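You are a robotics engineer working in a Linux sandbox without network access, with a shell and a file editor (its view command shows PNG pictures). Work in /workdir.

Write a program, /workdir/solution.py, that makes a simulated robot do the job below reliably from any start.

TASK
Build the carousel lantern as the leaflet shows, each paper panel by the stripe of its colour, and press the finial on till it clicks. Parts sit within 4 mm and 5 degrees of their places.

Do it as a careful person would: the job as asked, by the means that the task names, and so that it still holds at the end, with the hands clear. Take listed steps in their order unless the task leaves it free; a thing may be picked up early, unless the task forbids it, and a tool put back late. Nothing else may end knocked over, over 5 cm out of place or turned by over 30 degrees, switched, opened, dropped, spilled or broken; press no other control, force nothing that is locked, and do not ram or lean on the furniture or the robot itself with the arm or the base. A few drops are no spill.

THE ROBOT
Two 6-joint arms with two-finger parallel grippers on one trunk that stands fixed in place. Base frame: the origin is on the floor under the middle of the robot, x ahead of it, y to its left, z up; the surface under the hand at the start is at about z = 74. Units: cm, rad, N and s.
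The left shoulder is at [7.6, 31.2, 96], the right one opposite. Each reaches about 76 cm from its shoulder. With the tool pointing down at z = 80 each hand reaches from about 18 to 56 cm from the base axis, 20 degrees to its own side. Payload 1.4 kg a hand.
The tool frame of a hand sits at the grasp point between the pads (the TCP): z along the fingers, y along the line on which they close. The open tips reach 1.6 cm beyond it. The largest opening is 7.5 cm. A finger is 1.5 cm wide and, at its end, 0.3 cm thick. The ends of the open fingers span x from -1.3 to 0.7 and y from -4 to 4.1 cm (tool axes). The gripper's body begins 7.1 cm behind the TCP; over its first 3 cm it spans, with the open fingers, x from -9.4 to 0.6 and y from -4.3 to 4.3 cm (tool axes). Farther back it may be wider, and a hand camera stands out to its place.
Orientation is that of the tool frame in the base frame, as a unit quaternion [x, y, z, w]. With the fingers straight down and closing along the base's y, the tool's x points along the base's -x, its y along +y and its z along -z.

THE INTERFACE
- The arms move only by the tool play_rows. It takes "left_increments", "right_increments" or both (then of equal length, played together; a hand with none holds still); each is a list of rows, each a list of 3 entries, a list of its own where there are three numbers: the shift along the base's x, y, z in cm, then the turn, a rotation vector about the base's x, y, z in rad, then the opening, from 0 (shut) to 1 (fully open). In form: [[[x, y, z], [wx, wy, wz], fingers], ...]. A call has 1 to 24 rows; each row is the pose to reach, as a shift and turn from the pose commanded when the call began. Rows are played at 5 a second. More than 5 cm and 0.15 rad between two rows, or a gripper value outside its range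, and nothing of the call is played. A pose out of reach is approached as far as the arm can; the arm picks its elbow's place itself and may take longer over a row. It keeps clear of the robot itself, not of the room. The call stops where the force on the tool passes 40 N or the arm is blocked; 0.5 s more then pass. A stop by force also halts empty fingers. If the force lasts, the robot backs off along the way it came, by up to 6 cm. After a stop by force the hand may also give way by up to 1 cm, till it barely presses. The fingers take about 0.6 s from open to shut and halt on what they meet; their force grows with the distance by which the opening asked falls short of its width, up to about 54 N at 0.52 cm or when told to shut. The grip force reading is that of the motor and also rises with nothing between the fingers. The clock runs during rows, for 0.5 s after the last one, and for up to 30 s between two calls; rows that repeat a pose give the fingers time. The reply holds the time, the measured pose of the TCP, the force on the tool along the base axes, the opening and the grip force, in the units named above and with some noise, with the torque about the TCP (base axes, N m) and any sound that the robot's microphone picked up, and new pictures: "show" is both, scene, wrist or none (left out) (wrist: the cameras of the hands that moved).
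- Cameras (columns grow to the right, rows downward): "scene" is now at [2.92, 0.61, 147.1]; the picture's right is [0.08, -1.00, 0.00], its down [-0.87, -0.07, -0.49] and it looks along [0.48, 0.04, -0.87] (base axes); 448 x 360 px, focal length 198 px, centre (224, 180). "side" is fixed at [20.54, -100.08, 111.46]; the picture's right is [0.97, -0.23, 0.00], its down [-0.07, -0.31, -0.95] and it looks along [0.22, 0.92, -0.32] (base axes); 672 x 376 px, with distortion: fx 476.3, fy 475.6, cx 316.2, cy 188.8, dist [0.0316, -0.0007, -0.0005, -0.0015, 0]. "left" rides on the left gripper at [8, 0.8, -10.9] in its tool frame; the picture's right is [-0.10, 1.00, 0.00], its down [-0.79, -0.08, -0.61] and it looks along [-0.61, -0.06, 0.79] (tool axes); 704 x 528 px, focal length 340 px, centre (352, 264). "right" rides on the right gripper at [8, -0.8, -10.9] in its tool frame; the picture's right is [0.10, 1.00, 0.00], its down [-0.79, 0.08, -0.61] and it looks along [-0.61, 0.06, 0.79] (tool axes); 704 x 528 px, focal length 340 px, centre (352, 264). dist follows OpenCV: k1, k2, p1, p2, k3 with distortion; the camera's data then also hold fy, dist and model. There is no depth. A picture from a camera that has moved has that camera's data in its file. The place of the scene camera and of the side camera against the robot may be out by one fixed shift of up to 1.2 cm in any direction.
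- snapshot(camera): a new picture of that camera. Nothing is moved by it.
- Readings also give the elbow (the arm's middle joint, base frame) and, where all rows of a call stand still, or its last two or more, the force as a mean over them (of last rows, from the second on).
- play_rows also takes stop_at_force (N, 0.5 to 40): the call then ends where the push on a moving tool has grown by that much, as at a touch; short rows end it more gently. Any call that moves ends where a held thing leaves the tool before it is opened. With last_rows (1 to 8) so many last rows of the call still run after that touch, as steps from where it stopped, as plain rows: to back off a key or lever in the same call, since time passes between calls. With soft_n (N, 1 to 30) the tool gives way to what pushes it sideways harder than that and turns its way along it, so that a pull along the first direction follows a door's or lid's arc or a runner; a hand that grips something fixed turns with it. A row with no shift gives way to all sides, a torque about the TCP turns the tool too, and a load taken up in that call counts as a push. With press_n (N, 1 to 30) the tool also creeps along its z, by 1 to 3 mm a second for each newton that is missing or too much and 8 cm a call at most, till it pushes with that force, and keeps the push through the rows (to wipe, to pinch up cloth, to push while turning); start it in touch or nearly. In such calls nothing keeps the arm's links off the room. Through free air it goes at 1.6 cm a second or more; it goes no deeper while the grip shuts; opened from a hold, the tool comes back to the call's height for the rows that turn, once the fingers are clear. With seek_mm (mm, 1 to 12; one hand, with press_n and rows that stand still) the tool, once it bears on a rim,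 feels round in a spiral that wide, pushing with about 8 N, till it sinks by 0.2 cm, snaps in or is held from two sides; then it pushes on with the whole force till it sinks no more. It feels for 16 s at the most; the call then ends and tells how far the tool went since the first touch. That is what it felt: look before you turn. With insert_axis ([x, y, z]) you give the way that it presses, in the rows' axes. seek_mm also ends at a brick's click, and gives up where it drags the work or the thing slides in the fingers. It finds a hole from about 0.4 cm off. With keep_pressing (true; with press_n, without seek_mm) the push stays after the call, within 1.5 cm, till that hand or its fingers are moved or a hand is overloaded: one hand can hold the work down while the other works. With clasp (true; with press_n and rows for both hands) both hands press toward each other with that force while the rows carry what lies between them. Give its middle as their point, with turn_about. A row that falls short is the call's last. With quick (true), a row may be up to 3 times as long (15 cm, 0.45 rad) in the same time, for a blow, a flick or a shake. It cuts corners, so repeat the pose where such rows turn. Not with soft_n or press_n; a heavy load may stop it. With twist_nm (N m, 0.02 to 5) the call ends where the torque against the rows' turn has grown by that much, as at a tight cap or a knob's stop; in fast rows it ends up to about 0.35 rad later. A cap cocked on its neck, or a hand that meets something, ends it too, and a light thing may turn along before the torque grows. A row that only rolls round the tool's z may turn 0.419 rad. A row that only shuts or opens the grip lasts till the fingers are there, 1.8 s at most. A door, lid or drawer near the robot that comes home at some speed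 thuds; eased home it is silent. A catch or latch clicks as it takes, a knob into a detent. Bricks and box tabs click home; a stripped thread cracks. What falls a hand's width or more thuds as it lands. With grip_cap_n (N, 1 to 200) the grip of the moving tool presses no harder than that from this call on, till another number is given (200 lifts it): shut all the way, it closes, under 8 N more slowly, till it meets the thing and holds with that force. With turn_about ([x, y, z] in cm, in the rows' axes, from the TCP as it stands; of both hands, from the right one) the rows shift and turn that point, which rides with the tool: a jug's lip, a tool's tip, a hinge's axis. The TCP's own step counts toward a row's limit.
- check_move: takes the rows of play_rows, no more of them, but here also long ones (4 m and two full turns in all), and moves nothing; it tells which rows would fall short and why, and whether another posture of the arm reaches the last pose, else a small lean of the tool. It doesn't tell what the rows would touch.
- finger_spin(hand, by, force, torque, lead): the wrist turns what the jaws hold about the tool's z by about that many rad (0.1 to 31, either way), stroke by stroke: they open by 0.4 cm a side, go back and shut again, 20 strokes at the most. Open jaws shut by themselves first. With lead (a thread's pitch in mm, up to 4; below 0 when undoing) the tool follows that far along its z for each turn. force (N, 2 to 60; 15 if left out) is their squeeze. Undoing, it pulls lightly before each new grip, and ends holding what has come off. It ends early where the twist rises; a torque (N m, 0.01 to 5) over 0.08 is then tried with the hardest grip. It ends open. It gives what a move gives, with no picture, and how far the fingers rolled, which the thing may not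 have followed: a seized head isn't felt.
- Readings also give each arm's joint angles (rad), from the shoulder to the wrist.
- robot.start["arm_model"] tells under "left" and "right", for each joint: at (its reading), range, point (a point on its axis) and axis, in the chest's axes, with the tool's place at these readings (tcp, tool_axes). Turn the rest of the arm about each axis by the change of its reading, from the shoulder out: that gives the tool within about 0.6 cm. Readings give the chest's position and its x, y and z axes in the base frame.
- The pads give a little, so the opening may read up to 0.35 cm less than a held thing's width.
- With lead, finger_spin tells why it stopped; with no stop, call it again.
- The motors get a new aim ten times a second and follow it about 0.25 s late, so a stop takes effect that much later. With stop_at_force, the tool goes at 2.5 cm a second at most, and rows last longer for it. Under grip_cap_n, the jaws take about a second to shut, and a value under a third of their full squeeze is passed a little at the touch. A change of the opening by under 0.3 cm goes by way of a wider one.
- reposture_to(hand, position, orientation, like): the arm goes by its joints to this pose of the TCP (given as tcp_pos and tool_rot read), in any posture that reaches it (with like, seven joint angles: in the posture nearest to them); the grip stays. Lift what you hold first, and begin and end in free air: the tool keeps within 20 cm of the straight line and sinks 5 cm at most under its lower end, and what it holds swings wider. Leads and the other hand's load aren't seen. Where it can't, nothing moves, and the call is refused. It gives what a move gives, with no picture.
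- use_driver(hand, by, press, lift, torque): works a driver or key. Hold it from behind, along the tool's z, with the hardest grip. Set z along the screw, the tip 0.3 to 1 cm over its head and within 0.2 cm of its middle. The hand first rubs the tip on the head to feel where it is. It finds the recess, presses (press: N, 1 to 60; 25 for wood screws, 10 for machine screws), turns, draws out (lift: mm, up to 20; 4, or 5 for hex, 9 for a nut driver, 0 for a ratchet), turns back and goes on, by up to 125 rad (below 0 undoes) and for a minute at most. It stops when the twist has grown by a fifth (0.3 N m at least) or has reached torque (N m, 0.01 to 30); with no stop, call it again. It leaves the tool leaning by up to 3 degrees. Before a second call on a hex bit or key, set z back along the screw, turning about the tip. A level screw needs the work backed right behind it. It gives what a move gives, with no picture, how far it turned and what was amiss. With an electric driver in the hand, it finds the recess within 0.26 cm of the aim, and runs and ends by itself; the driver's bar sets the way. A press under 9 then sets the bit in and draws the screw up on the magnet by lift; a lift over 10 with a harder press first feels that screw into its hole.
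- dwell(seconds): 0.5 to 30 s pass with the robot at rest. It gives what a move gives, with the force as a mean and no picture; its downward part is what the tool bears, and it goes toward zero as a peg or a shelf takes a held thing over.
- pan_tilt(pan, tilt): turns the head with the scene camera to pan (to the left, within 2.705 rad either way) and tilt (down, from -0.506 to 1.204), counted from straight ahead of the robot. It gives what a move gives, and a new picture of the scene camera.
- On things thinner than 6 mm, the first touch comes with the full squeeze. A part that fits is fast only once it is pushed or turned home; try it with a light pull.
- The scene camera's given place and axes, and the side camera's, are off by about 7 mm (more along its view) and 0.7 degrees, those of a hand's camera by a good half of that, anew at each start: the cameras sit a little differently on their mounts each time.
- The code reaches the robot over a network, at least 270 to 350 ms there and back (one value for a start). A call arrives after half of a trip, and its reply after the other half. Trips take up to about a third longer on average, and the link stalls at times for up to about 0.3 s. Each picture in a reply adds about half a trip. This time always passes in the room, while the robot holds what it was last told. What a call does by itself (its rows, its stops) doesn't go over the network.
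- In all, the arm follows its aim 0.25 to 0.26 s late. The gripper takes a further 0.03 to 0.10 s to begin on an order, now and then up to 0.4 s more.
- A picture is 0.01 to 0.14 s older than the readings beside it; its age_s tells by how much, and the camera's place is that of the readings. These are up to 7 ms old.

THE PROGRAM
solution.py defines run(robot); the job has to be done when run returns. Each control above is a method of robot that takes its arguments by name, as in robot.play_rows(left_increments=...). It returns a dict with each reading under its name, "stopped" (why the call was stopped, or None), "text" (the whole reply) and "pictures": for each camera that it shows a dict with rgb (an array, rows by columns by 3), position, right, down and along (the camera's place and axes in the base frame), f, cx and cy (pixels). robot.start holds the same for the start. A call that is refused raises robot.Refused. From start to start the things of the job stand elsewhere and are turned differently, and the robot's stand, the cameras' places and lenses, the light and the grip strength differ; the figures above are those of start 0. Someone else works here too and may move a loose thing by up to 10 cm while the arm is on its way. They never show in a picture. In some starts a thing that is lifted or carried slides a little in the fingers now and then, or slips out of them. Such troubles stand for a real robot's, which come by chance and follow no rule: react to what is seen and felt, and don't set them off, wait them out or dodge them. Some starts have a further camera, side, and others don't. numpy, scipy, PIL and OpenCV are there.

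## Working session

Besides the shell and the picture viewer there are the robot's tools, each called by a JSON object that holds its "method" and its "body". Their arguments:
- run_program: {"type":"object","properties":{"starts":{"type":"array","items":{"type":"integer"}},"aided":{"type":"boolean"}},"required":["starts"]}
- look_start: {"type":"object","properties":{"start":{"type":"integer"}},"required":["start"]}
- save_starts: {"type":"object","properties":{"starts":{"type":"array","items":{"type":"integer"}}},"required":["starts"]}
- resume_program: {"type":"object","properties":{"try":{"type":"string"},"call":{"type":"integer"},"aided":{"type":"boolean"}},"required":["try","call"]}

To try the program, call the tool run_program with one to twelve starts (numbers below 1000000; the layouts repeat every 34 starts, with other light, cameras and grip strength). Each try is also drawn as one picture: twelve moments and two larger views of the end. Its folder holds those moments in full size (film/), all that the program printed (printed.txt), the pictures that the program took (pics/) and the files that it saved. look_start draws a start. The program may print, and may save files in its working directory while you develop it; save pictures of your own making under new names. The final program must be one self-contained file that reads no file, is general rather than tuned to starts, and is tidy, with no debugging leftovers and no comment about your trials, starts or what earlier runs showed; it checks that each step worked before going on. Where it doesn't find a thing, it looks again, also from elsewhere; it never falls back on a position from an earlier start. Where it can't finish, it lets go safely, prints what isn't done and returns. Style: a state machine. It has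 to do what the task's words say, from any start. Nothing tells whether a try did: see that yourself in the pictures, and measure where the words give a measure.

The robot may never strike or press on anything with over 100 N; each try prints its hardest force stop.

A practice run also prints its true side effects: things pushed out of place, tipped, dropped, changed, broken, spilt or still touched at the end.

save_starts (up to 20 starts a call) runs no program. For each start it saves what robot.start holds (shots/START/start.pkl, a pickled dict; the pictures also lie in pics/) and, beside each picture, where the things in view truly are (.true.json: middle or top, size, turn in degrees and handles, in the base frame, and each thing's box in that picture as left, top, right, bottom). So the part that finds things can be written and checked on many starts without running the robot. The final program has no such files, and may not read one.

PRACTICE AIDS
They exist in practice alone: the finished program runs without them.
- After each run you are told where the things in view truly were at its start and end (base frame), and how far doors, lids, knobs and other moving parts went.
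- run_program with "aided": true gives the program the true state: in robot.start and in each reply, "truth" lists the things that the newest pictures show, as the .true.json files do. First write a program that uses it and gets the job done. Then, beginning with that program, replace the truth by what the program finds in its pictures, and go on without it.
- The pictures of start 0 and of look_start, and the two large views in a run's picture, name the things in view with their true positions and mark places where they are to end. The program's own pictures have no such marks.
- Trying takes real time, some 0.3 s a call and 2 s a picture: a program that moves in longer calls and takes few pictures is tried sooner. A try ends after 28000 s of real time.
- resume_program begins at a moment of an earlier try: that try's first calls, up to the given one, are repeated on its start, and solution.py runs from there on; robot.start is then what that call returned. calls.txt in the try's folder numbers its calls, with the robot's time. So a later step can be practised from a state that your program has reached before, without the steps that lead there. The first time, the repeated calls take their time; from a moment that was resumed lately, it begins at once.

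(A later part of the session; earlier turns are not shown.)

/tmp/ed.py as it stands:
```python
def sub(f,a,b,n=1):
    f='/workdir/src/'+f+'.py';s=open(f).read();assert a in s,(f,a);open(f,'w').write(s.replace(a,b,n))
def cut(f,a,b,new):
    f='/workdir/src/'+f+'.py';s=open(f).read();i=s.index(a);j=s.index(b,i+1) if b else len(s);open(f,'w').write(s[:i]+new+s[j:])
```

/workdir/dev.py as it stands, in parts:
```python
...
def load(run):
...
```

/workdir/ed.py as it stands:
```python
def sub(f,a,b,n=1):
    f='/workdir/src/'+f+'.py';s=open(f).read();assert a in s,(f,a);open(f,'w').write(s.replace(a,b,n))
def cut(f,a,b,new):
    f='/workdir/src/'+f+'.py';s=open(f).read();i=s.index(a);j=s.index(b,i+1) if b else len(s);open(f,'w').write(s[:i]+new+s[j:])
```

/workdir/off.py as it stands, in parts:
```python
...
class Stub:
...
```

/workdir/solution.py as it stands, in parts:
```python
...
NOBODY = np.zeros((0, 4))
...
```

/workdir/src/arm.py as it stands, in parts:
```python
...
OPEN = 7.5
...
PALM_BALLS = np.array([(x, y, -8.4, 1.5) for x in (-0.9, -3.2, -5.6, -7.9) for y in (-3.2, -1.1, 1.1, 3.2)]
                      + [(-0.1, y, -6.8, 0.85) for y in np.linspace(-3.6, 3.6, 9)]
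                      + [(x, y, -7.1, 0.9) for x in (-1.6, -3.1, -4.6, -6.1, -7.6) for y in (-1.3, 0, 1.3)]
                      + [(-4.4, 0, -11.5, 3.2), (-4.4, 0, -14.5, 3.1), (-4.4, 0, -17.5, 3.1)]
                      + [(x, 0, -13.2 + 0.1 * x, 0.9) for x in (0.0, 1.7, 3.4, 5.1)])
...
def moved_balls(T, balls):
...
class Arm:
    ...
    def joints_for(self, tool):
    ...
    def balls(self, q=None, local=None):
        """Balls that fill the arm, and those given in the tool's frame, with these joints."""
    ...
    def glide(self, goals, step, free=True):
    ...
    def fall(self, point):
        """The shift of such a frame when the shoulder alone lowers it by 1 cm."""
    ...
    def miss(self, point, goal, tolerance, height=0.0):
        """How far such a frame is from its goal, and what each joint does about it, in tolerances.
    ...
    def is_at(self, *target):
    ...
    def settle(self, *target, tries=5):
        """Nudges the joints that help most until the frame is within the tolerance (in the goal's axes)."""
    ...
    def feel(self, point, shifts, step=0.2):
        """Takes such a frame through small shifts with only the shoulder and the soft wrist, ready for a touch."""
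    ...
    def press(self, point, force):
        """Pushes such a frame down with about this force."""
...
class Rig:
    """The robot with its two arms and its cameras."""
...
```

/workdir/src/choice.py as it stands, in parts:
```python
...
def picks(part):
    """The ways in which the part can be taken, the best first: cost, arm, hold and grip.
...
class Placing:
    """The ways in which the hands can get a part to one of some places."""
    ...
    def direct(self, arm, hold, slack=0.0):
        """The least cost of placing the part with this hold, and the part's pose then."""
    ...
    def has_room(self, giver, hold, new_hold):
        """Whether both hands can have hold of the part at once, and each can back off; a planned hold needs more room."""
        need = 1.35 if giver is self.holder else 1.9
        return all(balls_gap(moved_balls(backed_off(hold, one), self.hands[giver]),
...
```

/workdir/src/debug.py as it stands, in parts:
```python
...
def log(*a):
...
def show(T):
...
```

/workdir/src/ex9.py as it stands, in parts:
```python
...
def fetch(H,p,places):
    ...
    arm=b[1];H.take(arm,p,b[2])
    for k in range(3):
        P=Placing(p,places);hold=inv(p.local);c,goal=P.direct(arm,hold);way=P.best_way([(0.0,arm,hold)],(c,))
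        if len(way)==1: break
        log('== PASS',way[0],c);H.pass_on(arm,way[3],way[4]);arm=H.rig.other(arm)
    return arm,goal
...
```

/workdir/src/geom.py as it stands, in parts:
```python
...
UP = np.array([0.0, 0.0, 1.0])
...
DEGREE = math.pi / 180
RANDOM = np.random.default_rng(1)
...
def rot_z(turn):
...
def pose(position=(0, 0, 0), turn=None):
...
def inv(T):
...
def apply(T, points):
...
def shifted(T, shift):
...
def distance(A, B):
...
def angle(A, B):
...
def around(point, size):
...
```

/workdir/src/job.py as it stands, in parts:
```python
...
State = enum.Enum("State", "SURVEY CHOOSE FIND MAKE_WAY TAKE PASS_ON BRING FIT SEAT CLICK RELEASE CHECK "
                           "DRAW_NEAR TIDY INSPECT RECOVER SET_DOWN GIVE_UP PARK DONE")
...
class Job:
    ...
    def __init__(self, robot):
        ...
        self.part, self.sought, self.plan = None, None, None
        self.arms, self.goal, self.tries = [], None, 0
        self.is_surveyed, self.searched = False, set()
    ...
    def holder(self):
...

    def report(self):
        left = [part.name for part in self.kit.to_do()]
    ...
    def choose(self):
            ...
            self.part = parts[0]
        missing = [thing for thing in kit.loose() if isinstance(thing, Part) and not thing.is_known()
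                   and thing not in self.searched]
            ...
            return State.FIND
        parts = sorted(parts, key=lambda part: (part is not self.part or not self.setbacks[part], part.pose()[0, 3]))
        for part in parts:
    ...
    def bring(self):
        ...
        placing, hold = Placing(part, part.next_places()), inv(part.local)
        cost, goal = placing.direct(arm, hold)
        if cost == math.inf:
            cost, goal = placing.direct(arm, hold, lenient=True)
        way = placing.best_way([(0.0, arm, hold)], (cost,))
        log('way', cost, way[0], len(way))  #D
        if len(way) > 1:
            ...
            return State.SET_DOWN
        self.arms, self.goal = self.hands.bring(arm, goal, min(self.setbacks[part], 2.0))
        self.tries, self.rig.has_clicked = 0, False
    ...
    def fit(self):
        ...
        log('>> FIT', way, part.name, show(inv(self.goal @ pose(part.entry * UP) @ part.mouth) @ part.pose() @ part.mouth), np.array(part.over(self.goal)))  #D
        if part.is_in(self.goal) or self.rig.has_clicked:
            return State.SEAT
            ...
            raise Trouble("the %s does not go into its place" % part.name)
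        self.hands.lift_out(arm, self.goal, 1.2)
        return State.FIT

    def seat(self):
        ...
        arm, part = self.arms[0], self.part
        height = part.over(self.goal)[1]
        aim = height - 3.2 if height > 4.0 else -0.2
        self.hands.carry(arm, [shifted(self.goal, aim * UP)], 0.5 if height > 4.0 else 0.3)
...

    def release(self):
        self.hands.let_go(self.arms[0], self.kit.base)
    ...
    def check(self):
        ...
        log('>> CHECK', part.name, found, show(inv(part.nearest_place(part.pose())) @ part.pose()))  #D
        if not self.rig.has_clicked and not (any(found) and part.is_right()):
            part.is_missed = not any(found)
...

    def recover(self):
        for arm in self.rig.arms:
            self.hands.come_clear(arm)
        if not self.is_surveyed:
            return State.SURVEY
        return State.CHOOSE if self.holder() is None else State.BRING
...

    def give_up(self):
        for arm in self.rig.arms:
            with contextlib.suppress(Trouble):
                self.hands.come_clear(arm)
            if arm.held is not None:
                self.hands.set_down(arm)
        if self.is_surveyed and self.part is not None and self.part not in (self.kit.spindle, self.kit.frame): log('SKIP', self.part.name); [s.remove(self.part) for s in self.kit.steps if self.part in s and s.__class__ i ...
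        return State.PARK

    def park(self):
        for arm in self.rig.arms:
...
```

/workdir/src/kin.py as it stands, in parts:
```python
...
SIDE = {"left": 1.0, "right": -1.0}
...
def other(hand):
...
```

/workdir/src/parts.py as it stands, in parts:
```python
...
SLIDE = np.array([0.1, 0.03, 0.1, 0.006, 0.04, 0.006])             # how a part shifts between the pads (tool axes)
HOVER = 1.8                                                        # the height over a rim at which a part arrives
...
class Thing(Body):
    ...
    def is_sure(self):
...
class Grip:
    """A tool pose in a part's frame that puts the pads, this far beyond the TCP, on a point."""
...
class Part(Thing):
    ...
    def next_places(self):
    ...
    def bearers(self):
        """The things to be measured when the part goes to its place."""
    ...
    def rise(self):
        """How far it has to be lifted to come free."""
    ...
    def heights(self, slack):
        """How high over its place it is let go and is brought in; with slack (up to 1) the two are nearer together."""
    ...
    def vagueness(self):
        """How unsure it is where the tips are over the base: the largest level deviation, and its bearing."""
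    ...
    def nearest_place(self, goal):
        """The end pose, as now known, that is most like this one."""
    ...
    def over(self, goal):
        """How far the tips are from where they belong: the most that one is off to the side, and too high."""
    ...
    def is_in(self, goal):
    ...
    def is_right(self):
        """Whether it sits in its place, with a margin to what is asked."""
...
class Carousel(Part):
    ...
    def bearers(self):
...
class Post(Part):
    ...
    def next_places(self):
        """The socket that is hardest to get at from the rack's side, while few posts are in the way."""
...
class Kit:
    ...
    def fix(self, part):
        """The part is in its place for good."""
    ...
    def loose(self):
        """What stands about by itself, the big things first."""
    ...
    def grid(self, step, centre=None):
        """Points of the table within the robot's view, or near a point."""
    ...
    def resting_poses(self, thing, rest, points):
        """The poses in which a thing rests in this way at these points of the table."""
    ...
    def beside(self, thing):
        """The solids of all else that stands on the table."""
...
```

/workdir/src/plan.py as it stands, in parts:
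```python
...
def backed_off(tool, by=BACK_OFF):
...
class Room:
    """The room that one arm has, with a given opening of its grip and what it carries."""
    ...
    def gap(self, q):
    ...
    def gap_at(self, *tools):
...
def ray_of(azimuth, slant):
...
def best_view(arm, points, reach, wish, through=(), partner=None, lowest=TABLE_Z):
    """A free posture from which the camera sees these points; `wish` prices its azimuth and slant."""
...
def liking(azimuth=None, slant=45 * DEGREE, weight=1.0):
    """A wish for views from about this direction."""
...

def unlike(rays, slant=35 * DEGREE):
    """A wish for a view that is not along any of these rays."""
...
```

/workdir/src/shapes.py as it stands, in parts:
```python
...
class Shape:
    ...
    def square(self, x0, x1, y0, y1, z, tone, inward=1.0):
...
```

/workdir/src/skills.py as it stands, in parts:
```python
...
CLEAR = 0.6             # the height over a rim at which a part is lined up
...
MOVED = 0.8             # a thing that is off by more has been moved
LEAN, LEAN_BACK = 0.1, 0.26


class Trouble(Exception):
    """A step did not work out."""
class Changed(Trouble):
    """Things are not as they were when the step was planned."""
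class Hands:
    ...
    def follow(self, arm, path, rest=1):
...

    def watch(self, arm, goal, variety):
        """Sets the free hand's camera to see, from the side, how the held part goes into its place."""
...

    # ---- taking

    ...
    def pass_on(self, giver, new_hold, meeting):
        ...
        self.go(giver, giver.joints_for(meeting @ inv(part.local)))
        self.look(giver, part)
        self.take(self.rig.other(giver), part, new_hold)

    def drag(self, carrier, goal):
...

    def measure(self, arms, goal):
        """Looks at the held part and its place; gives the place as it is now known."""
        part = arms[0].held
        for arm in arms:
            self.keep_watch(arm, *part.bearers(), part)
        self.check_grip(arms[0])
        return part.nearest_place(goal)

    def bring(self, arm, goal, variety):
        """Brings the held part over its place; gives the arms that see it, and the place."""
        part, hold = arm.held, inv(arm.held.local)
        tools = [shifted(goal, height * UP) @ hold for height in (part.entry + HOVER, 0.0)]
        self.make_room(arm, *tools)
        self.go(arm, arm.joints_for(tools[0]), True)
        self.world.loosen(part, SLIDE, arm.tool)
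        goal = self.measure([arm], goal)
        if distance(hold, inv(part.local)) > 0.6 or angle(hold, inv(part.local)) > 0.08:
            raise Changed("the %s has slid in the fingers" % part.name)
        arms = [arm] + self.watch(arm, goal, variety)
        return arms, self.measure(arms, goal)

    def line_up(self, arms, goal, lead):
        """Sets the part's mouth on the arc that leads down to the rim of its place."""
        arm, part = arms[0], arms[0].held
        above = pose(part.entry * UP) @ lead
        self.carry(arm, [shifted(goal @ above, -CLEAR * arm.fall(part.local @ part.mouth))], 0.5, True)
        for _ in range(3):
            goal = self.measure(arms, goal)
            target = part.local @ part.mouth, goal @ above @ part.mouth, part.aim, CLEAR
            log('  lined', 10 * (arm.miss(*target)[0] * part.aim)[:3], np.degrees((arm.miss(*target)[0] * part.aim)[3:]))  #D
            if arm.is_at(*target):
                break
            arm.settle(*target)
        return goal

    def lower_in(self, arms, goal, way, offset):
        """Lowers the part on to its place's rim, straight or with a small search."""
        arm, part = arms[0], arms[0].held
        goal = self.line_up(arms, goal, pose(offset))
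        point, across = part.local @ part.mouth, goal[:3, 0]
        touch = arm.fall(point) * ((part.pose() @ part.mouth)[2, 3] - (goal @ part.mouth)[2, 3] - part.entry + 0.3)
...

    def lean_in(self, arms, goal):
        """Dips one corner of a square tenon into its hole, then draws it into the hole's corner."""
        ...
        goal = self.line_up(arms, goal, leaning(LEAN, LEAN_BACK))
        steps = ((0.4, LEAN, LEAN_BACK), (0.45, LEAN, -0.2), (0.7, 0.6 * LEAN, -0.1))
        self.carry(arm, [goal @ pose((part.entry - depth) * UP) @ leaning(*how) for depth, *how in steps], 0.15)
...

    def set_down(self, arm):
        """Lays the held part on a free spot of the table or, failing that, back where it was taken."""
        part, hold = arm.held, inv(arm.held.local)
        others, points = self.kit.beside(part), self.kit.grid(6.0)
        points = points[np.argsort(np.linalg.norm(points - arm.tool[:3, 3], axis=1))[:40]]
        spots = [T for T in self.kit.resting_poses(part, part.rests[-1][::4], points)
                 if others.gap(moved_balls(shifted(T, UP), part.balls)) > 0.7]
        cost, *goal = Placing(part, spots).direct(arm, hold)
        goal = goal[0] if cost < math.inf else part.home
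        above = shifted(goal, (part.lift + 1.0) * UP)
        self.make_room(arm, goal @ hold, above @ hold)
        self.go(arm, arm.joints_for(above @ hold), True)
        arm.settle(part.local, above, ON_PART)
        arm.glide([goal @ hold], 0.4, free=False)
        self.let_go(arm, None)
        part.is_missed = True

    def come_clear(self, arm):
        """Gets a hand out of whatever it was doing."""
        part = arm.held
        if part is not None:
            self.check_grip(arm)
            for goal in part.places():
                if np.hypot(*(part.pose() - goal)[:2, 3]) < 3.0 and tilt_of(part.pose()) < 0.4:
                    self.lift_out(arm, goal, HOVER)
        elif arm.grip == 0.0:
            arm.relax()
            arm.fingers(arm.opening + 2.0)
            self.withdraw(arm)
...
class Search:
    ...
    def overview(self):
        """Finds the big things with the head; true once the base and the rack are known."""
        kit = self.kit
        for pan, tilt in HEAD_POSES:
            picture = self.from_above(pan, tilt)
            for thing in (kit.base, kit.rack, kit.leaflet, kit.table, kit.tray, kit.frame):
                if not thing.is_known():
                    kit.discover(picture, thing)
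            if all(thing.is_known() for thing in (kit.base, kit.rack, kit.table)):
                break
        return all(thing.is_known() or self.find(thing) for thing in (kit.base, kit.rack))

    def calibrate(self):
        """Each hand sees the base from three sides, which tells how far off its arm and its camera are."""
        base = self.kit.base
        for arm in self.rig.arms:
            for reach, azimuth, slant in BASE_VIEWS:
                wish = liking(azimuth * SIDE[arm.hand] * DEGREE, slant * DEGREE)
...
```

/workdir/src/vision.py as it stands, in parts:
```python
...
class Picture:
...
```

```bash
cd /workdir; export OMP_NUM_THREADS=1 OPENBLAS_NUM_THREADS=1; python - <<'E'
exec(open('/workdir/ed.py').read())
sub('skills','''LEAN, LEAN_BACK = 0.1, 0.26
''','''VAGUE = 0.035           # a part whose tips are less sure than this is viewed from another side
LEAN, LEAN_BACK = 0.1, 0.26
''')
cut('skills','    def watch(self, arm, goal, variety):','    # ---- taking','''    def watch(self, arm, points, reach, wish, tools):
        """Sets the free hand's camera on the held part, out of the way of these poses of the hand that holds it."""
        watcher = self.rig.other(arm)
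        joints = [q for q in map(arm.joints_for, tools) if q is not None]
        busy = np.vstack([arm.balls(q) for q in joints + [arm.joints]]) + [0, 0, 0, 1.2]
        self.spread(watcher, OPEN)
        q = best_view(watcher, points, reach, wish, [arm.held], busy)
        path = None if q is None else self.path(watcher, q)
        if path is None:
            log('NO WATCH')  #D
            self.make_room(arm, *tools)
            return []
        self.follow(watcher, path, 2)
        return [watcher]

    def watch_tips(self, arm, goal):
        """The same, to see the part go into its place, across the direction in which that is least sure."""
        part = arm.held
        tool, tips = goal @ inv(part.local), apply(goal, part.tips) + part.entry * UP
        points = np.vstack([around(tip + height * UP, 0.8) for tip in tips for height in (0.2, 2.0)])
        tools = [tool, backed_off(tool, 7.0), shifted(tool, (part.entry + HOVER) * UP)]
        return self.watch(arm, points, 18.0 + np.linalg.norm(tips[0] - tips.mean(0)), across(part.vagueness()[1]), tools)

    def view_flank(self, arm):
        """Measures the held part from the side, which the hand's own camera cannot do."""
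        part, ahead = arm.held, arm.tool[:3, 1]
        points = apply(part.pose(), part.balls[::1 + len(part.balls) // 12, :3])
        for watcher in self.watch(arm, points, 24.0, lambda *way: 7.0 * (1.0 - (ray_of(*way) @ ahead) ** 2), []):
            self.look(watcher, part)
        self.look(arm, part)

''')
sub('plan','''def unlike(''','''def across(bearing):
    """A wish for a low view at right angles to a bearing; of two as good, chance picks one."""
    whim = RANDOM.uniform(0.0, 2 * math.pi)

    def price(a, s):
        return 4.0 * math.cos(a - bearing) ** 2 + np.square((s - 60 * DEGREE) / 0.3) + 0.3 * math.cos(3 * a + whim)
    return price


def unlike(''')
sub('skills','''        self.look(giver, part)
        self.take(self.rig.other(giver), part, new_hold)
''','''        self.world.loosen(part, SLIDE, giver.tool)
        self.view_flank(giver)
        self.take(self.rig.other(giver), part, new_hold)
''')
cut('skills','    def measure(self, arms, goal):','    def lean_in(','''    def measure(self, arms, goal):
        """Looks at the held part and its place; gives the place as it is now known."""
        part = arms[0].held
        for arm in reversed(arms):
            self.keep_watch(arm, *part.bearers(), part)
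        self.check_grip(arms[0])
        return part.nearest_place(goal)

    def bring(self, arm, goal, slack):
        """Brings the held part over its place; gives the arms that see it, and the place."""
        part, hold = arm.held, inv(arm.held.local)
        low, high = (shifted(goal, height * UP) @ hold for height in part.heights(slack))
        self.make_room(arm, low, high)
        self.go(arm, arm.joints_for(high), True)
        self.world.loosen(part, SLIDE, arm.tool)
        goal = self.measure([arm], goal)
        arms = [arm] + self.watch_tips(arm, goal)
        goal = self.measure(arms, goal)
        if distance(hold, inv(part.local)) > 0.6 or angle(hold, inv(part.local)) > 0.08:
            raise Changed("the %s has slid in the fingers" % part.name)
        return arms, goal

    def line_up(self, arms, goal, lead):
        """Sets the part's mouth on the arc that leads down to the rim of its place."""
        arm, part = arms[0], arms[0].held
        above = pose(part.entry * UP) @ lead
        self.carry(arm, [shifted(goal @ above, -CLEAR * arm.fall(part.local @ part.mouth))], 0.5, True)
        for round in range(3):
            goal = self.measure(arms, goal)
            log('  vague', 10 * part.vagueness()[0])  #D
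            if round == 0 and part.vagueness()[0] > VAGUE:
                arms[1:] = self.watch_tips(arm, goal)
                goal = self.measure(arms, goal)
                log('  vague again', 10 * part.vagueness()[0])  #D
            target = part.local @ part.mouth, goal @ above @ part.mouth, part.aim, CLEAR
            log('  lined', 10 * (arm.miss(*target)[0] * part.aim)[:3], np.degrees((arm.miss(*target)[0] * part.aim)[3:]))  #D
            if arm.is_at(*target):
                break
            arm.settle(*target)
        return goal

    def lower_in(self, arms, goal, way, offset):
        """Lowers the part on to its place's rim and on, straight or with a small search; the soft arm gives way."""
        arm, part = arms[0], arms[0].held
        goal = self.line_up(arms, goal, pose(offset))
        point, side = part.local @ part.mouth, goal[:3, 0]
        touch = arm.fall(point) * ((part.pose() @ part.mouth)[2, 3] - (goal @ part.mouth)[2, 3] - part.entry + 0.3)
        if way == "stir":
            spiral = [(0.1 + 0.02 * k) * rot_z(2.4 * k) @ side - (0.1 + 0.05 * k) * UP for k in range(10)]
            arm.feel(point, [touch, touch, *(touch + spiral), touch - UP], 0.6)
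        elif way == "rock":
            swings = [0.25 * (-1) ** k * side - 0.17 * (k + 1) * UP for k in range(3)]
            arm.feel(point, [touch, touch, *(touch + swings), touch - 0.8 * UP], 0.25)
        else:
            arm.feel(point, [touch, touch - 0.6 * UP])
        return self.measure(arms, goal)

''')
sub('skills','for round in range(3):\n            goal = self.measure(arms, goal)\n            log(\'  vague\', 10 * part.vagueness()[0])  #D\n            if round == 0','for k in range(3):\n            goal = self.measure(arms, goal)\n            log(\'  vague\', 10 * part.vagueness()[0])  #D\n            if k == 0')
sub('skills','steps = ((0.4, LEAN, LEAN_BACK), (0.45, LEAN, -0.2), (0.7, 0.6 * LEAN, -0.1))','steps = ((0.5, LEAN, LEAN_BACK), (0.6, LEAN, -0.2), (1.1, 0.5 * LEAN, -0.1))')
cut('skills','    def set_down(self, arm):','    def come_clear(','''    def set_down(self, arm):
        """Lays the held part on a free spot of the table or, failing that, back where it was taken."""
        part, hold = arm.held, inv(arm.held.local)
        others, points = self.kit.beside(part), self.kit.grid(6.0)
        points = points[np.argsort(np.linalg.norm(points - arm.tool[:3, 3], axis=1))[:40]]
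        spots = [T for T in self.kit.resting_poses(part, part.rests[-1][::4], points)
                 if others.gap(moved_balls(shifted(T, UP), part.balls)) > 0.7]
        homes = [part.home] if isinstance(part, Panel) else []      # lying flat, a panel gives the fingers no hold
        cost, *goal = Placing(part, homes).direct(arm, hold, 0.1)
        if cost == math.inf:
            cost, *goal = Placing(part, spots).direct(arm, hold, 0.1)
        goal = goal[0] if cost < math.inf else part.home
        above = shifted(goal, (part.lift + 1.0) * UP)
        self.make_room(arm, goal @ hold, above @ hold)
        self.go(arm, arm.joints_for(above @ hold), True)
        arm.settle(part.local, above, part.aim)
        arm.glide([goal @ hold], 0.4, free=False)
        self.let_go(arm, None)
        part.is_missed = True

    def put_down_here(self, arm):
        """Lowers the held part straight on to whatever is under it."""
        room = Room.now(arm)
        free = itertools.takewhile(lambda T: room.gap_at(T) > -0.1, (shifted(arm.tool, -0.5 * k * UP) for k in range(80)))
        arm.glide([arm.tool, *free][-1:], 0.6, free=False)
        self.let_go(arm, None)

''')
# ---- job
cut('job','        missing = [thing for thing in kit.loose()','        parts = sorted(parts','''        missing = [thing for thing in (kit.base, kit.rack) if thing.is_missed]
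        missing += [thing for thing in kit.loose() if isinstance(thing, Part) and thing not in self.searched
                    and (not thing.is_known() or thing.hint or (thing in parts and not thing.is_sure()))]
        missing += [part for part in parts if not part.is_known() or part.hint or part.is_missed]
        if missing:
            self.sought = missing[0]
            return State.FIND
''')
cut('job','        cost, goal = placing.direct(arm, hold)\n','        way = placing.best_way','''        for self.slack in (0.0, 0.05, 0.5, 1.0):
            cost, goal = placing.direct(arm, hold, self.slack)
            if cost < math.inf:
                break
''')
sub('job',"log('way', cost, way[0], len(way))","log('way', cost, way[0], len(way), 'slack', self.slack)")
sub('job','self.hands.bring(arm, goal, min(self.setbacks[part], 2.0))','self.hands.bring(arm, goal, self.slack)')
sub('job','self.arms, self.goal, self.tries = [], None, 0','self.arms, self.goal, self.slack, self.tries = [], None, 0.0, 0')
sub('job','''        if part.is_in(self.goal) or self.rig.has_clicked:''','''        if part.is_in(self.goal) or self.has_clicked():''')
sub('job','''        self.hands.lift_out(arm, self.goal, 1.2)
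''','''        self.hands.lift_out(arm, self.goal, 1.2 - 0.3 * self.slack)
        self.kit.world.loosen(part, SLIDE, arm.tool)
''')
cut('job','        height = part.over(self.goal)[1]\n','    def release(self):','''        low = part.heights(self.slack)[0]
        height = part.over(self.goal)[1] - low
        aim = height - 3.2 if height > 4.0 else -0.2
        self.hands.carry(arm, [shifted(self.goal, (low + aim) * UP)], 0.5 if height > 4.0 else 0.3)
        self.goal = self.hands.measure(self.arms, self.goal)
        if part is self.kit.finial:
            return State.CLICK
        if aim < 0.0 and part.over(self.goal)[1] > low + 0.25:
            arm.press(part.local, 3.0)
            self.goal = self.hands.measure(self.arms, self.goal)
        aside, now = part.over(self.goal)
        log('>> SEAT', part.name, show(inv(self.goal) @ part.pose()), aside, now, np.array(arm.reply[arm.hand + '_contact_force']))  #D
        if aside > 0.6 or now - low > (height - 1.0 if aim > 0.0 else 0.45):
            raise Trouble("the %s sticks on its way down" % part.name)
        return State.SEAT if aim > 0.0 else State.RELEASE

    def click(self):
        for force in (4.0, 8.0, 12.0, 17.0):
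            if not self.has_clicked():
                self.arms[0].press(self.part.local, force)
        if not self.has_clicked():
            raise Trouble("the finial does not click")
        return State.RELEASE

''')
sub('job','''        if not self.rig.has_clicked and not (any(found)''','''        if not self.has_clicked() and not (any(found)''')
sub('job','''    def report(self):''','''    def has_clicked(self):
        return self.part is self.kit.finial and self.rig.has_clicked

    def report(self):''')
sub('job','''    def recover(self):
''','''    def recover(self):
        if self.has_clicked():
            self.kit.fix(self.part)
            return State.CHOOSE if self.holder() is None else State.RELEASE
''')
cut('job','''    def give_up(self):''','''        if self.is_surveyed and self.part is not None''','''    def give_up(self):
        """Lets go of all, as gently as can be."""
        hands = self.hands
        if self.has_clicked() and self.holder() is not None:
            hands.let_go(self.holder(), self.kit.base)
        for arm, step in itertools.product(self.rig.arms, (hands.come_clear, hands.set_down, hands.put_down_here)):
            if arm.held is not None or step == hands.come_clear:
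                with contextlib.suppress(Trouble):
                    step(arm)
''')
cut('job','''        kit = self.kit
        for arm in self.rig.arms:
            wish = liking(-0.8''','''    def recover(self):''','''        kit = self.kit
        parts = [part for part in kit.panels + [kit.frame, kit.finial] if part.is_placed]
        for arm in self.rig.arms:
            wish = liking(-0.8 * SIDE[arm.hand], 60 * DEGREE)
            picture, _ = self.search.view(arm, around(kit.base.pose()[:3, 3] + 10 * UP, 8.0), 34.0, wish, kit.base)
            for part in parts if picture is not None else ():
                picture.locate(part)
            self.hands.rest(arm)
        for part in parts:
            log('>> END', part.name, show(inv(part.nearest_place(part.pose())) @ part.pose()))  #D
            if not part.is_right():
                part.is_placed, self.trouble = False, "it has shifted since it was placed"
        return State.PARK

''')
E
(for s in 0 1 2 3 4 5 6 7 8 9 10 11 12 13 14 15 16; do python t10.py $s; done > /tmp/a & for s in 17 18 19 20 21 22 23 24 25 26 27 28 29 30 31 32 33; do python t10.py $s; done > /tmp/b; wait) 2>&1 | tail -5; cat /tmp/a /tmp/b
```

```text
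0 [ 43. -11.] [42. 20.] te:r1(5s) te:l7 sp:l0 <1 1s> ca:r0 po:l21H po:r2 po:r2 po:l2 gr:r1 re:r2 bl:l2 ye:l15H to:r0 fi:r0 14s
1 [45. -6.] [46. 24.] te:r1(9s) te:r2(3s) sp:l0 <0 1s> ca:r0 po:l16H po:r3 po:l2 po:l2 gr:r4 re:l4 bl:l3 <rack [-2.  5.] by rack's bar l3 3s> ye:l4(4s) to:r0 fi:r0 21s
2 [42. -3.] [42. 30.] te:l1(4s) te:l1(7s) sp:l0 <1 1s> ca:r0 po:l16H po:l2 po:l2 po:l2 gr:l1 re:l5 bl:l2 ye:l1 to:r0 fi:r0 20s
3 [32. -2.] [42. 30.] te:l2(7s) te:l1(4s) sp:l0 <2 1s> ca:r0 po:l5 po:l2 po:l2 po:l2 gr:l1 re:l0 bl:l0 ye:l1 to:r0 fi:r0 18s
4 [46. -0.] [46. 30.] te:l2(7s) te:l1(4s) sp:l0 <1 1s> ca:r0 po:l19H po:l3 po:l2 po:l2 gr:l1 re:l13H bl:l2 ye:l4 to:r1 fi:r1 18s
5 [49. -3.] [46. 30.] te:l1(5s) te:l1(5s) sp:l0 <3 1s> ca:r1 po:l16H po:r3 po:l2 po:l2 gr:l13H re:l1 bl:l1 ye:l20H to:r1 fi:r1 17s
6 [42. -4.] [46. 24.] te:l3(5s) <inf 8s> te:NO(8s) sp:l0 <2 1s> ca:r0 po:l16H po:l2 po:l2 po:l2 gr:l1 re:l11 bl:l11 <rack [-2.  0.] by rack's bar l3 1s> ye:l4 to:r0 fi:r0 20s
7 [ 46. -18.] [46. 14.] te:r1(6s) te:l2 sp:r1 <4 1s> ca:r0 po:r8 po:r2 po:r3 po:l2 gr:r6 re:r2 bl:l4 ye:r22H to:r1 fi:r0 15s
8 [ 52. -10.] [52. 20.] te:r1(9s) te:l4 sp:l1 <inf 2s> ca:r1 po:r21H po:r2 po:r3 po:l2 re:r12H bl:l21H <rack [-8. 10.] by rack's bar l3 14s> ye:l11H(16s) <inf 7s> gr:NO(7s) to:r1 fi:r1 42s
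9 [36. -8.] [42. 24.] te:l2(4s) te:l4 sp:l0 <2 1s> ca:r0 po:l16H po:l2 po:l2 po:l2 gr:l8 re:l0 bl:l11H ye:l2 to:r0 fi:r0 15s
10 [ 48. -10.] [46. 20.] te:r1(8s) te:l1 sp:l1 <base [-4.  0.] by spindle r3 2s> ca:r0 po:l21H po:r3 po:r4 po:l2 gr:r3 re:l2 bl:l4 <rack [-10.   0.] by rack's bar l3 22s> ye:r5(22s) to:r0 fi:r1 40s
11 [ 43. -10.] [42. 20.] te:r3 te:l4 sp:l0 <2 1s> ca:r0 po:l20H po:r2 po:r2 po:l2 gr:r1 re:r2 bl:l2 ye:l15H to:r0 fi:r0 12s
12 [40. -2.] [46. 30.] te:l1(9s) te:l2(4s) sp:l0 <2 1s> ca:r0 po:l17H po:l2 po:l2 po:l2 gr:l0 re:l2 bl:l2 ye:l4 to:r0 fi:r0 20s
13 [45. -3.] [52. 30.] te:l2(5s) te:l2 sp:l0 <1 1s> ca:r0 po:l16H po:l3 po:l5 po:l2 gr:l11H re:l1 bl:l3 <rack [-4.   2.5] by rack's bar l3 2s> ye:l4 to:r1 fi:r1 13s
14 [50. -2.] [47. 30.] te:r1(9s) <rack [-4.   7.5] by spindle l3 10s> te:l4(10s) sp:l0 <base [-2.  0.] by spindle l3 2s> ca:r1 po:l11 po:l2 po:l8 po:l2 gr:l1 re:l3 bl:l3 ye:l1 to:r1 fi:r1 25s
15 [50. -6.] [46. 24.] te:r1(8s) te:r1(6s) sp:l0 <base [-4.  0.] by spindle r3 3s> ca:r0 po:l17H po:l3 po:l3 po:l2 gr:r6 re:l2 bl:l2 <rack [-4.   7.5] by rack's bar l3 16s> ye:l4(16s) to:r0 fi:r1 38s
16 [34.  3.] [42. 34.] te:l1(6s) te:r1(5s) sp:l0 <2 1s> ca:r0 po:l2 po:l2 po:l2 po:l2 gr:l0 re:l1 bl:l1 ye:l0 to:r0 fi:r0 17s
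17 [ 40. -12.] [46. 20.] te:r1(9s) te:r1(3s) sp:l0 <2 1s> ca:r0 po:r4 po:l2 po:l19H po:l2 gr:r2 re:l4 bl:l10 <rack [-4.  0.] by rack's bar l3 2s> ye:l4 to:r0 fi:r0 21s
18 [49. -8.] [46. 24.] te:r1(9s) te:r1(5s) sp:l1 <2 1s> ca:r0 po:l17H po:r3 po:l3 po:l2 gr:r4 re:l5 bl:l3 <rack [-4.   7.5] by rack's bar l3 15s> ye:l4(15s) to:r1 fi:r3 36s
19 [ 41. -14.] [46. 19.] te:r1(8s) te:l5 sp:l0 <2 1s> ca:r0 po:r10 po:l2 po:r3 po:l2 gr:r2 re:l1 bl:l16H ye:l2 to:r0 fi:r0 15s
20 [ 44. -14.] [42. 20.] te:r1(7s) te:l1(4s) sp:l1 <1 1s> ca:r0 po:l21H po:r2 po:r2 po:l2 gr:r2 re:r2 bl:r4 ye:l16H to:r0 fi:r0 19s
21 [33. -2.] [36. 30.] te:l2(4s) <rack [2. 5.] by spindle l3 9s> te:l4(11s) sp:l0 <2 1s> ca:r0 po:l2 po:l2 po:l2 po:l2 gr:l0 re:l0 bl:l1 ye:l5 to:r0 fi:r1 21s
22 [49. -5.] [46. 24.] te:l1(7s) te:l10 sp:l0 <base [-2.  0.] by spindle r3 1s> ca:r0 po:l18H po:r3 po:l4 po:l2 gr:r13H re:l2 bl:l3 <rack [-6. 10.] by rack's bar l3 23s> ye:l7(24s) to:r1 fi:r1 38s
23 [42. -0.] [42. 30.] te:l2(10s) te:l2(5s) sp:l0 <1 1s> ca:r0 po:l15H po:l2 po:l2 po:l2 gr:l2 re:l0 bl:l0 ye:l3 to:r0 <inf 7s> fi:NO(7s) 30s
24 [ 53. -17.] [52. 14.] te:l2 <rack [-4.  0.] by spindle l3 5s> te:l4(6s) sp:r1 <base [-2.  0.] by spindle r3 1s> ca:r0 po:r23H po:r2 po:r2 po:l2 gr:r3 re:r2 bl:r6 <rack [-6.  0.] by rack's bar l3 12s> ye:r6(12s) to:r1 fi:r1 26s
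25 [44. -8.] [42. 24.] te:l3(3s) te:r1(6s) sp:l0 <2 1s> ca:r0 po:l17H po:l2 po:r5 po:l2 gr:r5 re:l2 bl:l2 ye:l13H to:r0 fi:r0 17s
26 [48. -4.] [52. 30.] te:r1(9s) <rack [-4.  0.] by spindle l3 10s> te:l5(11s) sp:l0 <base [-2.  0.] by spindle l3 2s> ca:r0 po:l19H po:l2 po:l2 po:l2 gr:l13H re:l1 bl:l1 ye:l22H to:r0 fi:r1 28s
27 [ 33. -10.] [42. 20.] te:l3 te:l2 sp:l1 <2 1s> ca:r0 po:r11 po:l2 po:r2 po:l2 gr:r2 re:l2 bl:l3 ye:l2 to:r0 fi:r1 11s
28 [ 45. -12.] [46. 20.] te:r1(8s) te:r3 sp:l1 <2 1s> ca:r0 po:r19H po:r2 po:r6 po:l2 gr:r2 re:r18H bl:l15H <rack [-4.  5.] by rack's bar l3 8s> ye:l3(8s) to:r0 fi:r0 30s
29 [ 47. -16.] [46. 14.] te:r1(7s) <rack [-2.  0.] by spindle l3 4s> te:l3(5s) sp:r0 <2 1s> ca:r0 po:r19H po:r2 po:r2 po:l2 gr:r3 re:r1 bl:l3 ye:l16H to:r0 fi:r0 18s
30 [55. -3.] [52. 30.] te:r1(8s) te:l1(4s) sp:l1 <base [-4.  0.] by spindle r3 3s> ca:r1 po:l19H po:r5 po:l5 po:l2 gr:l13H re:l2 bl:l4 <rack [-4.  5.] by rack's bar l3 2s> ye:l4 to:r1 fi:r1 21s
31 [49. -7.] [46. 24.] te:l1(5s) te:r1(6s) sp:l1 <base [-2.  0.] by spindle r3 1s> ca:r0 po:l17H po:r3 po:l3 po:l2 gr:l2 re:l15H bl:l13H <rack [-2.   2.5] by rack's bar l3 2s> ye:l4 to:r0 fi:r1 20s
32 [ 42. -10.] [42. 20.] te:l2(4s) te:r2(5s) sp:l0 <2 1s> ca:r0 po:l19H po:r2 po:r2 po:l2 gr:r2 re:r2 bl:l2 ye:l15H to:r0 fi:r0 18s
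33 [44. -6.] [46. 24.] te:r1(10s) te:l6 sp:l0 <1 1s> ca:r0 po:l19H po:l2 po:l4 po:l2 gr:r11H re:l1 bl:l2 <rack [-4.  5.] by rack's bar l3 23s> ye:l10H(23s) to:r0 fi:r0 40s
```

```bash
cd /workdir; export OMP_NUM_THREADS=1 OPENBLAS_NUM_THREADS=1; sed -i 's/need = 1.35 if giver is self.holder else 1.9/need = 1.15 if giver is self.holder else 1.5/' src/choice.py; (python t10.py 6 23 > /tmp/a & python t10.py v 8 > /tmp/b; wait); cat /tmp/a; head -30 /tmp/b; tail -1 /tmp/b
```

```text
6 [42. -4.] [46. 24.] te:l3(6s) <inf 8s> te:NO(8s) sp:l0 <2 1s> ca:r0 po:l16H po:l2 po:l2 po:l2 gr:l1 re:l11 bl:l11 <rack [-2.  0.] by rack's bar l3 1s> ye:l4 to:r0 fi:r0 20s
23 [42. -0.] [42. 30.] te:l2(5s) te:l2(3s) sp:l0 <1 1s> ca:r0 po:l16H po:l2 po:l2 po:l2 gr:l2 re:l0 bl:l0 ye:l3 to:r0 <inf 6s> fi:NO(7s) 22s
   0   slide base [-2.  0.  0.] inf
   0   slide base [2. 0. 0.] inf
   0   slide base [ 0.  -2.5  0. ] inf
   0   slide base [-2.  -2.5  0. ] inf
   0   slide base [ 2.  -2.5  0. ] inf
   0   slide rack [-2.  0.  0.] inf
   0   slide rack [2. 0. 0.] inf
   0   slide rack [0.  2.5 0. ] inf
   0   slide rack [-2.   2.5  0. ] inf
   0   slide rack [2.  2.5 0. ] inf
   0   slide rack [-4.  0.  0.] inf
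   0   slide rack [-4.   2.5  0. ] inf
   0   slide rack [0. 5. 0.] inf
   0   slide rack [-2.  5.  0.] inf
   0   slide rack [2. 5. 0.] inf
   0   slide rack [-6.  0.  0.] inf
   0   slide rack [-4.  5.  0.] inf
   0   slide rack [-6.   2.5  0. ] inf
   0   slide rack [0.  7.5 0. ] inf
   0   slide rack [-2.   7.5  0. ] inf
   0   slide rack [2.  7.5 0. ] inf
   0   slide rack [-6.  5.  0.] inf
   0   slide rack [-8.  0.  0.] 21.50
   0   slide rack [-8.   2.5  0. ] 23.27
   0   slide rack [-4.   7.5  0. ] inf
   0   slide rack [-8.  5.  0.] 21.71
   0   slide rack [-6.   7.5  0. ] inf
   0   slide rack [-10.   0.   0.] 20.83
   0   slide rack [ 0. 10.  0.] inf
   0   slide rack [-2. 10.  0.] inf
8 [ 52. -10.] [52. 20.] te:r1(9s) te:l4 sp:l1 <inf 2s> ca:r1 po:r21H po:r2 po:r3 po:l2 re:r12H bl:l21H <rack [-8. 10.] by rack's bar l3 15s> ye:l11H(16s) <inf 6s> gr:NO(6s) to:r1 fi:r1 40s
```

View /workdir/shots/8/pics/000_scene.png

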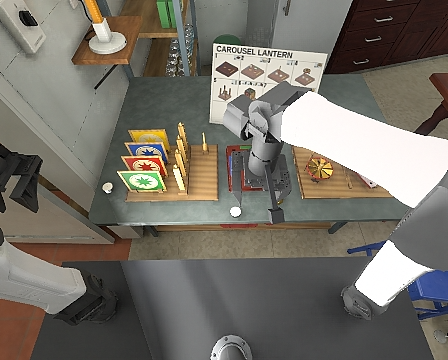

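```bash
cd /workdir; export OMP_NUM_THREADS=1 OPENBLAS_NUM_THREADS=1; cat > t41.py <<'E'
import tt
exec(open('off.py').read())
def setup(s,upto):
    rig=Rig(Stub(pickle.load(open(f'shots/{s}/start.pkl','rb'))));kit=kit_from_truth(rig,tt.things(s))
    for p in kit.parts:
        if p.name==upto: return rig,kit,p
        T=p.next_places()[0];p.parent=None;p.local=T;rig.world.attach(p,kit.base);kit.fix(p)
for s,n in ((6,'tea light 2'),(23,'finial'),(18,'finial')):
    rig,kit,p=setup(s,n);print(s,show(p.pose()),len(p.grips))
    P=picks(p);print(len(P),[(round(c,1),a.hand,(p.pose()@h)[:3,2].round(2).tolist()) for c,a,h,g in P[:8]])
    best=[]
    for arm in rig.arms:
        room=Room(arm,p.width+p.spare,ignore=[p],partner=NOBODY)
        for g,t in itertools.product(p.grips,p.turns):
            T=p.pose()@t@g.pose;qs=[arm.joints_for(X) for X in (T,backed_off(T),shifted(T,p.rise()*UP))];m=min(map(arm.margin,qs))
            if m>0.011: best.append((min(room.gap(q) for q in qs),m,arm.hand,T[:3,2].round(2),T[:3,1].round(2)))
    for b in sorted(best,key=lambda b:-b[0])[:6]: print('   ',b)
    PL=Placing(p,p.next_places());print([(round(PL.cost(a,g),1)) for a in rig.arms for g in p.grips][:40])
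E
python t41.py
```

```text
6 mm[718.0 181.0 740.0] deg[0.0 0.0 127.0] 35
0 []
    (-0.3604169645531018, 0.1507037129528061, 'left', array([ 0.57, -0.48, -0.66]), array([0.76, 0.62, 0.2 ]))
    (-0.48185159420051815, 0.03641660993206493, 'left', array([ 0.55, -0.47, -0.69]), array([0.72, 0.68, 0.11]))
    (-0.6918106610866808, 0.22294737945310966, 'left', array([ 0.65, -0.37, -0.66]), array([0.64, 0.74, 0.2 ]))
    (-0.7113666181350364, 0.15521402371876253, 'left', array([ 0.63, -0.37, -0.69]), array([0.59, 0.8 , 0.11]))
    (-0.8464634651962033, 0.18426627565278875, 'left', array([ 0.67, -0.33, -0.66]), array([ 0.26,  0.94, -0.2 ]))
    (-0.967012540445678, 0.07645403164559929, 'left', array([ 0.6 , -0.39, -0.69]), array([0.54, 0.84, 0.  ]))
[1.0, 1.0, 1.0, 1.1, 1.0, 1.0, 0.9, 1.0, 1.0, 1.0, 1.6, 1.6, 1.6, 1.5, 1.8, 1.0, 1.0, 1.0, 1.0, 1.0, 1.0, 1.0, 1.0, 1.0, 1.0, 1.0, 1.0, 1.0, 1.0, 1.0, 1.0, 1.0, 1.0, 1.0, 1.0, 1.0, 1.0, 1.0, 1.0, 1.0]
23 mm[276.2 -127.9 754.0] deg[7.1 89.8 -7.1] 16
0 []
    (-0.058684905262766734, 0.7726111519569785, 'right', array([ 0.04,  0.26, -0.97]), array([0.15, 0.95, 0.26]))
    (-0.16488258229426947, 0.7861790956240617, 'right', array([-0.22,  0.29, -0.93]), array([0.15, 0.95, 0.26]))
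    (-0.41651745788368966, 0.11807711212309709, 'left', array([ 0., -0., -1.]), array([0.16, 0.99, 0.  ]))
    (-0.4165174578836932, 0.8388740774438083, 'right', array([ 0., -0., -1.]), array([0.16, 0.99, 0.  ]))
    (-0.6326365800596261, 0.6424158099091879, 'right', array([ 0.08,  0.49, -0.87]), array([0.14, 0.86, 0.5 ]))
    (-0.7277835682442497, 0.8429212912943215, 'right', array([-0.18,  0.52, -0.84]), array([0.14, 0.86, 0.5 ]))
[inf, inf, inf, inf, inf, 0.1, 0.6, inf, 0.5, 0.0, 0.0, 0.0, 0.0, 2.6, inf, inf, inf, inf, inf, inf, inf, 0.7, 1.7, inf, 0.4, 0.0, 0.0, 0.0, 0.0, 2.6, inf, inf]
18 mm[283.0 -276.0 754.0] deg[-69.2 69.2 69.3] 16
10 [(3.1, 'right', [-0.0, -0.5, -0.87]), (3.3, 'left', [0.0, -0.71, -0.71]), (3.7, 'right', [-0.0, -0.26, -0.97]), (4.3, 'right', [0.0, 0.0, -1.0]), (5.0, 'right', [0.0, -0.26, -0.97]), (5.2, 'right', [0.0, 0.26, -0.97]), (5.3, 'right', [0.0, 0.0, -1.0]), (5.4, 'left', [0.0, -0.5, -0.87])]
    (0.5996577634139288, 0.574173447993338, 'right', array([ 0.,  0., -1.]), array([-1.,  0.,  0.]))
    (0.599638850654556, 0.4865838801763842, 'right', array([ 0.,  0., -1.]), array([ 1., -0.,  0.]))
    (0.49581958425872474, 0.22830494701400417, 'right', array([ 0.  , -0.26, -0.97]), array([ 1., -0.,  0.]))
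    (0.49532024066597446, 0.5094158811897445, 'right', array([ 0.  ,  0.26, -0.97]), array([-1.,  0.,  0.]))
    (0.4896909022092888, 0.6895238274793303, 'right', array([-0.  , -0.26, -0.97]), array([-1.,  0.,  0.]))
    (0.489155021971057, 0.5249587997750678, 'right', array([ 0.  ,  0.26, -0.97]), array([ 1., -0.,  0.]))
[inf, inf, inf, inf, inf, inf, inf, inf, inf, inf, 0.0, 0.0, 0.0, 0.0, inf, inf, inf, inf, inf, inf, inf, 0.0, 1.7, inf, 4.4, 0.0, 0.0, 0.0, 0.0, 2.7, inf, inf]
```

```bash
cd /workdir; export OMP_NUM_THREADS=1 OPENBLAS_NUM_THREADS=1; cat > t42.py <<'E'
exec(open('t41.py').read().split('for s,n in')[0])
rig,kit,p=setup(6,'tea light 2');arm=rig.arms[0]
room=Room(arm,p.width+p.spare,ignore=[p],partner=NOBODY)
print(show(kit.leaflet.pose()),show(kit.rack.pose()))
for pitch in (28,38,46,54,62):
  for yaw in range(-70,31,10):
    T=pose(p.pose()[:3,3])@Grip((0,0,1.25+.004*pitch),yaw,pitch,1.2).pose;qs=[arm.joints_for(X) for X in (T,backed_off(T),shifted(T,p.rise()*UP))];m=min(map(arm.margin,qs))
    if m>0:
        out=[]
        for b in rig.world.things():
            if b is p: continue
            S=Solids([(b.shape,b.pose())]);bl=arm.balls(qs[0],room.local);g=[S.gap(x[None]) for x in bl] if S.gap(bl)<.5 else [9]
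            if min(g)<.5: out.append((b.name,round(min(g),2),int(np.argmin(g))-len(room.local)))
        print(pitch,yaw,round(m,2),out)
print(len(room.local),len(PALM_BALLS))
E
python t42.py; python - <<'E'
import json
for t in json.load(open('/workdir/shots/6/pics/000_scene.true.json'))['things']: print(t['name'],t['centre'])
E
```

```text
mm[670.0 -50.0 740.0] deg[0.0 28.6 0.0] mm[465.0 245.0 748.0] deg[0.0 0.0 0.0]
46 -30 0.11 [('leaflet', -0.91, -141)]
46 -20 0.17 [('leaflet', -1.0, -135), ("rack's bar", 0.35, -1)]
46 -10 0.19 [('leaflet', -1.11, -130), ('post 4', -1.81, -1), ("rack's bar", -0.53, -1)]
46 0 0.17 [('leaflet', -1.39, -129), ('post 4', -1.74, -1), ("rack's bar", -0.53, -1)]
46 10 0.1 [('leaflet', -1.71, -120), ('rack', 0.32, -1), ('spindle', 0.16, -1)]
54 -50 0.05 [('trunk', 0.33, -1), ('table', 0.13, -1), ('leaflet', -0.11, -159)]
54 -40 0.22 [('trunk', 0.33, -1), ('table', 0.13, -1), ('leaflet', -0.33, -154), ('rack', -0.27, -1)]
54 -30 0.29 [('trunk', 0.33, -1), ('table', 0.13, -1), ('leaflet', -0.62, -141), ('rack', -0.67, -1)]
54 -20 0.33 [('trunk', 0.33, -1), ('table', 0.13, -1), ('leaflet', -0.89, -139), ('rack', -0.67, -1), ('post 4', -0.54, 3), ('yellow panel', 0.44, -1), ("rack's bar", -0.37, -1)]
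54 -10 0.34 [('trunk', 0.33, -1), ('table', 0.13, -1), ('leaflet', -1.01, -135), ('rack', -0.67, -1), ('post 4', -2.03, -1), ("rack's bar", -2.67, -1)]
54 0 0.33 [('trunk', 0.33, -1), ('table', 0.13, -1), ('leaflet', -1.12, -131), ('rack', -0.67, -1), ('post 4', -1.77, -1), ("rack's bar", -2.5, -1)]
54 10 0.29 [('trunk', 0.33, -1), ('table', 0.13, -1), ('leaflet', -1.34, -129), ('rack', -0.67, -1), ('spindle', 0.02, -1), ('post 4', -0.01, 3), ("rack's bar", 0.24, -1)]
54 20 0.21 [('trunk', 0.33, -1), ('table', 0.13, -1), ('leaflet', -1.59, -125), ('rack', -2.15, -1), ('spindle', -1.64, -1)]
54 30 0.03 [('trunk', 0.33, -1), ('table', 0.13, -1), ('leaflet', -1.59, -120), ('rack', -0.86, -1), ('spindle', 0.02, -1)]
62 -50 0.22 [('trunk', -1.84, -1), ('table', -2.04, -1), ('leaflet', -0.04, -164)]
62 -40 0.33 [('trunk', -1.84, -1), ('table', -2.04, -1), ('leaflet', -0.18, -154), ('rack', -1.23, -1), ('yellow panel', 0.04, 3)]
62 -30 0.39 [('trunk', -1.84, -1), ('table', -2.04, -1), ('leaflet', -0.53, -148), ('rack', -2.84, -1), ('post 4', 0.3, 3), ('yellow panel', 0.04, 3)]
62 -20 0.43 [('trunk', -1.84, -1), ('table', -2.04, -1), ('leaflet', -0.74, -139), ('rack', -2.84, -1), ('post 3', -0.73, 3), ('post 4', -0.98, 3), ('yellow panel', 0.46, -1), ("rack's bar", -0.34, -1)]
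62 -10 0.44 [('trunk', -1.84, -1), ('table', -2.04, -1), ('leaflet', -0.72, -141), ('rack', -2.84, -1), ('post 3', -2.07, 3), ('post 4', -2.13, -6), ("rack's bar", -2.16, -1)]
62 0 0.43 [('trunk', -1.84, -1), ('table', -2.04, -1), ('leaflet', -1.12, -131), ('rack', -2.84, -1), ('post 3', -2.12, 3), ('post 4', -1.64, -6), ("rack's bar", -2.16, -1)]
62 10 0.39 [('trunk', -1.84, -1), ('table', -2.04, -1), ('leaflet', -1.06, -126), ('rack', -2.84, -1), ('spindle', 0.41, -6), ('post 3', -0.87, 3), ('post 4', -0.73, 3), ("rack's bar", 0.26, -1)]
62 20 0.32 [('trunk', -1.84, -1), ('table', -2.04, -1), ('leaflet', -1.2, -130), ('rack', -2.84, -1), ('spindle', -1.1, -1)]
62 30 0.21 [('trunk', -1.84, -1), ('table', -2.04, -1), ('leaflet', -1.7, -123), ('rack', -2.84, -1), ('spindle', 0.49, -1)]
168 47
lantern base [41.7, -4.2, 75.4]
grooved post [37.8, 20.5, 83.0]
grooved post [43.6, 20.5, 83.0]
grooved post [49.4, 20.5, 83.0]
grooved post [55.2, 20.5, 83.0]
green paper panel [38.0, 33.0, 81.2]
red paper panel [43.8, 33.0, 81.2]
blue paper panel [49.6, 33.0, 81.2]
yellow paper panel [55.4, 33.0, 81.2]
tea light [31.8, 21.7, 74.9]
tea light [71.8, 18.1, 74.9]
bamboo spindle [55.2, 13.0, 80.4]
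carp carousel [53.5, -22.6, 77.2]
top frame [46.8, -49.6, 76.6]
lotus finial [34.8, -26.2, 76.8]
bamboo board [46.5, 24.5, 75.6]
```

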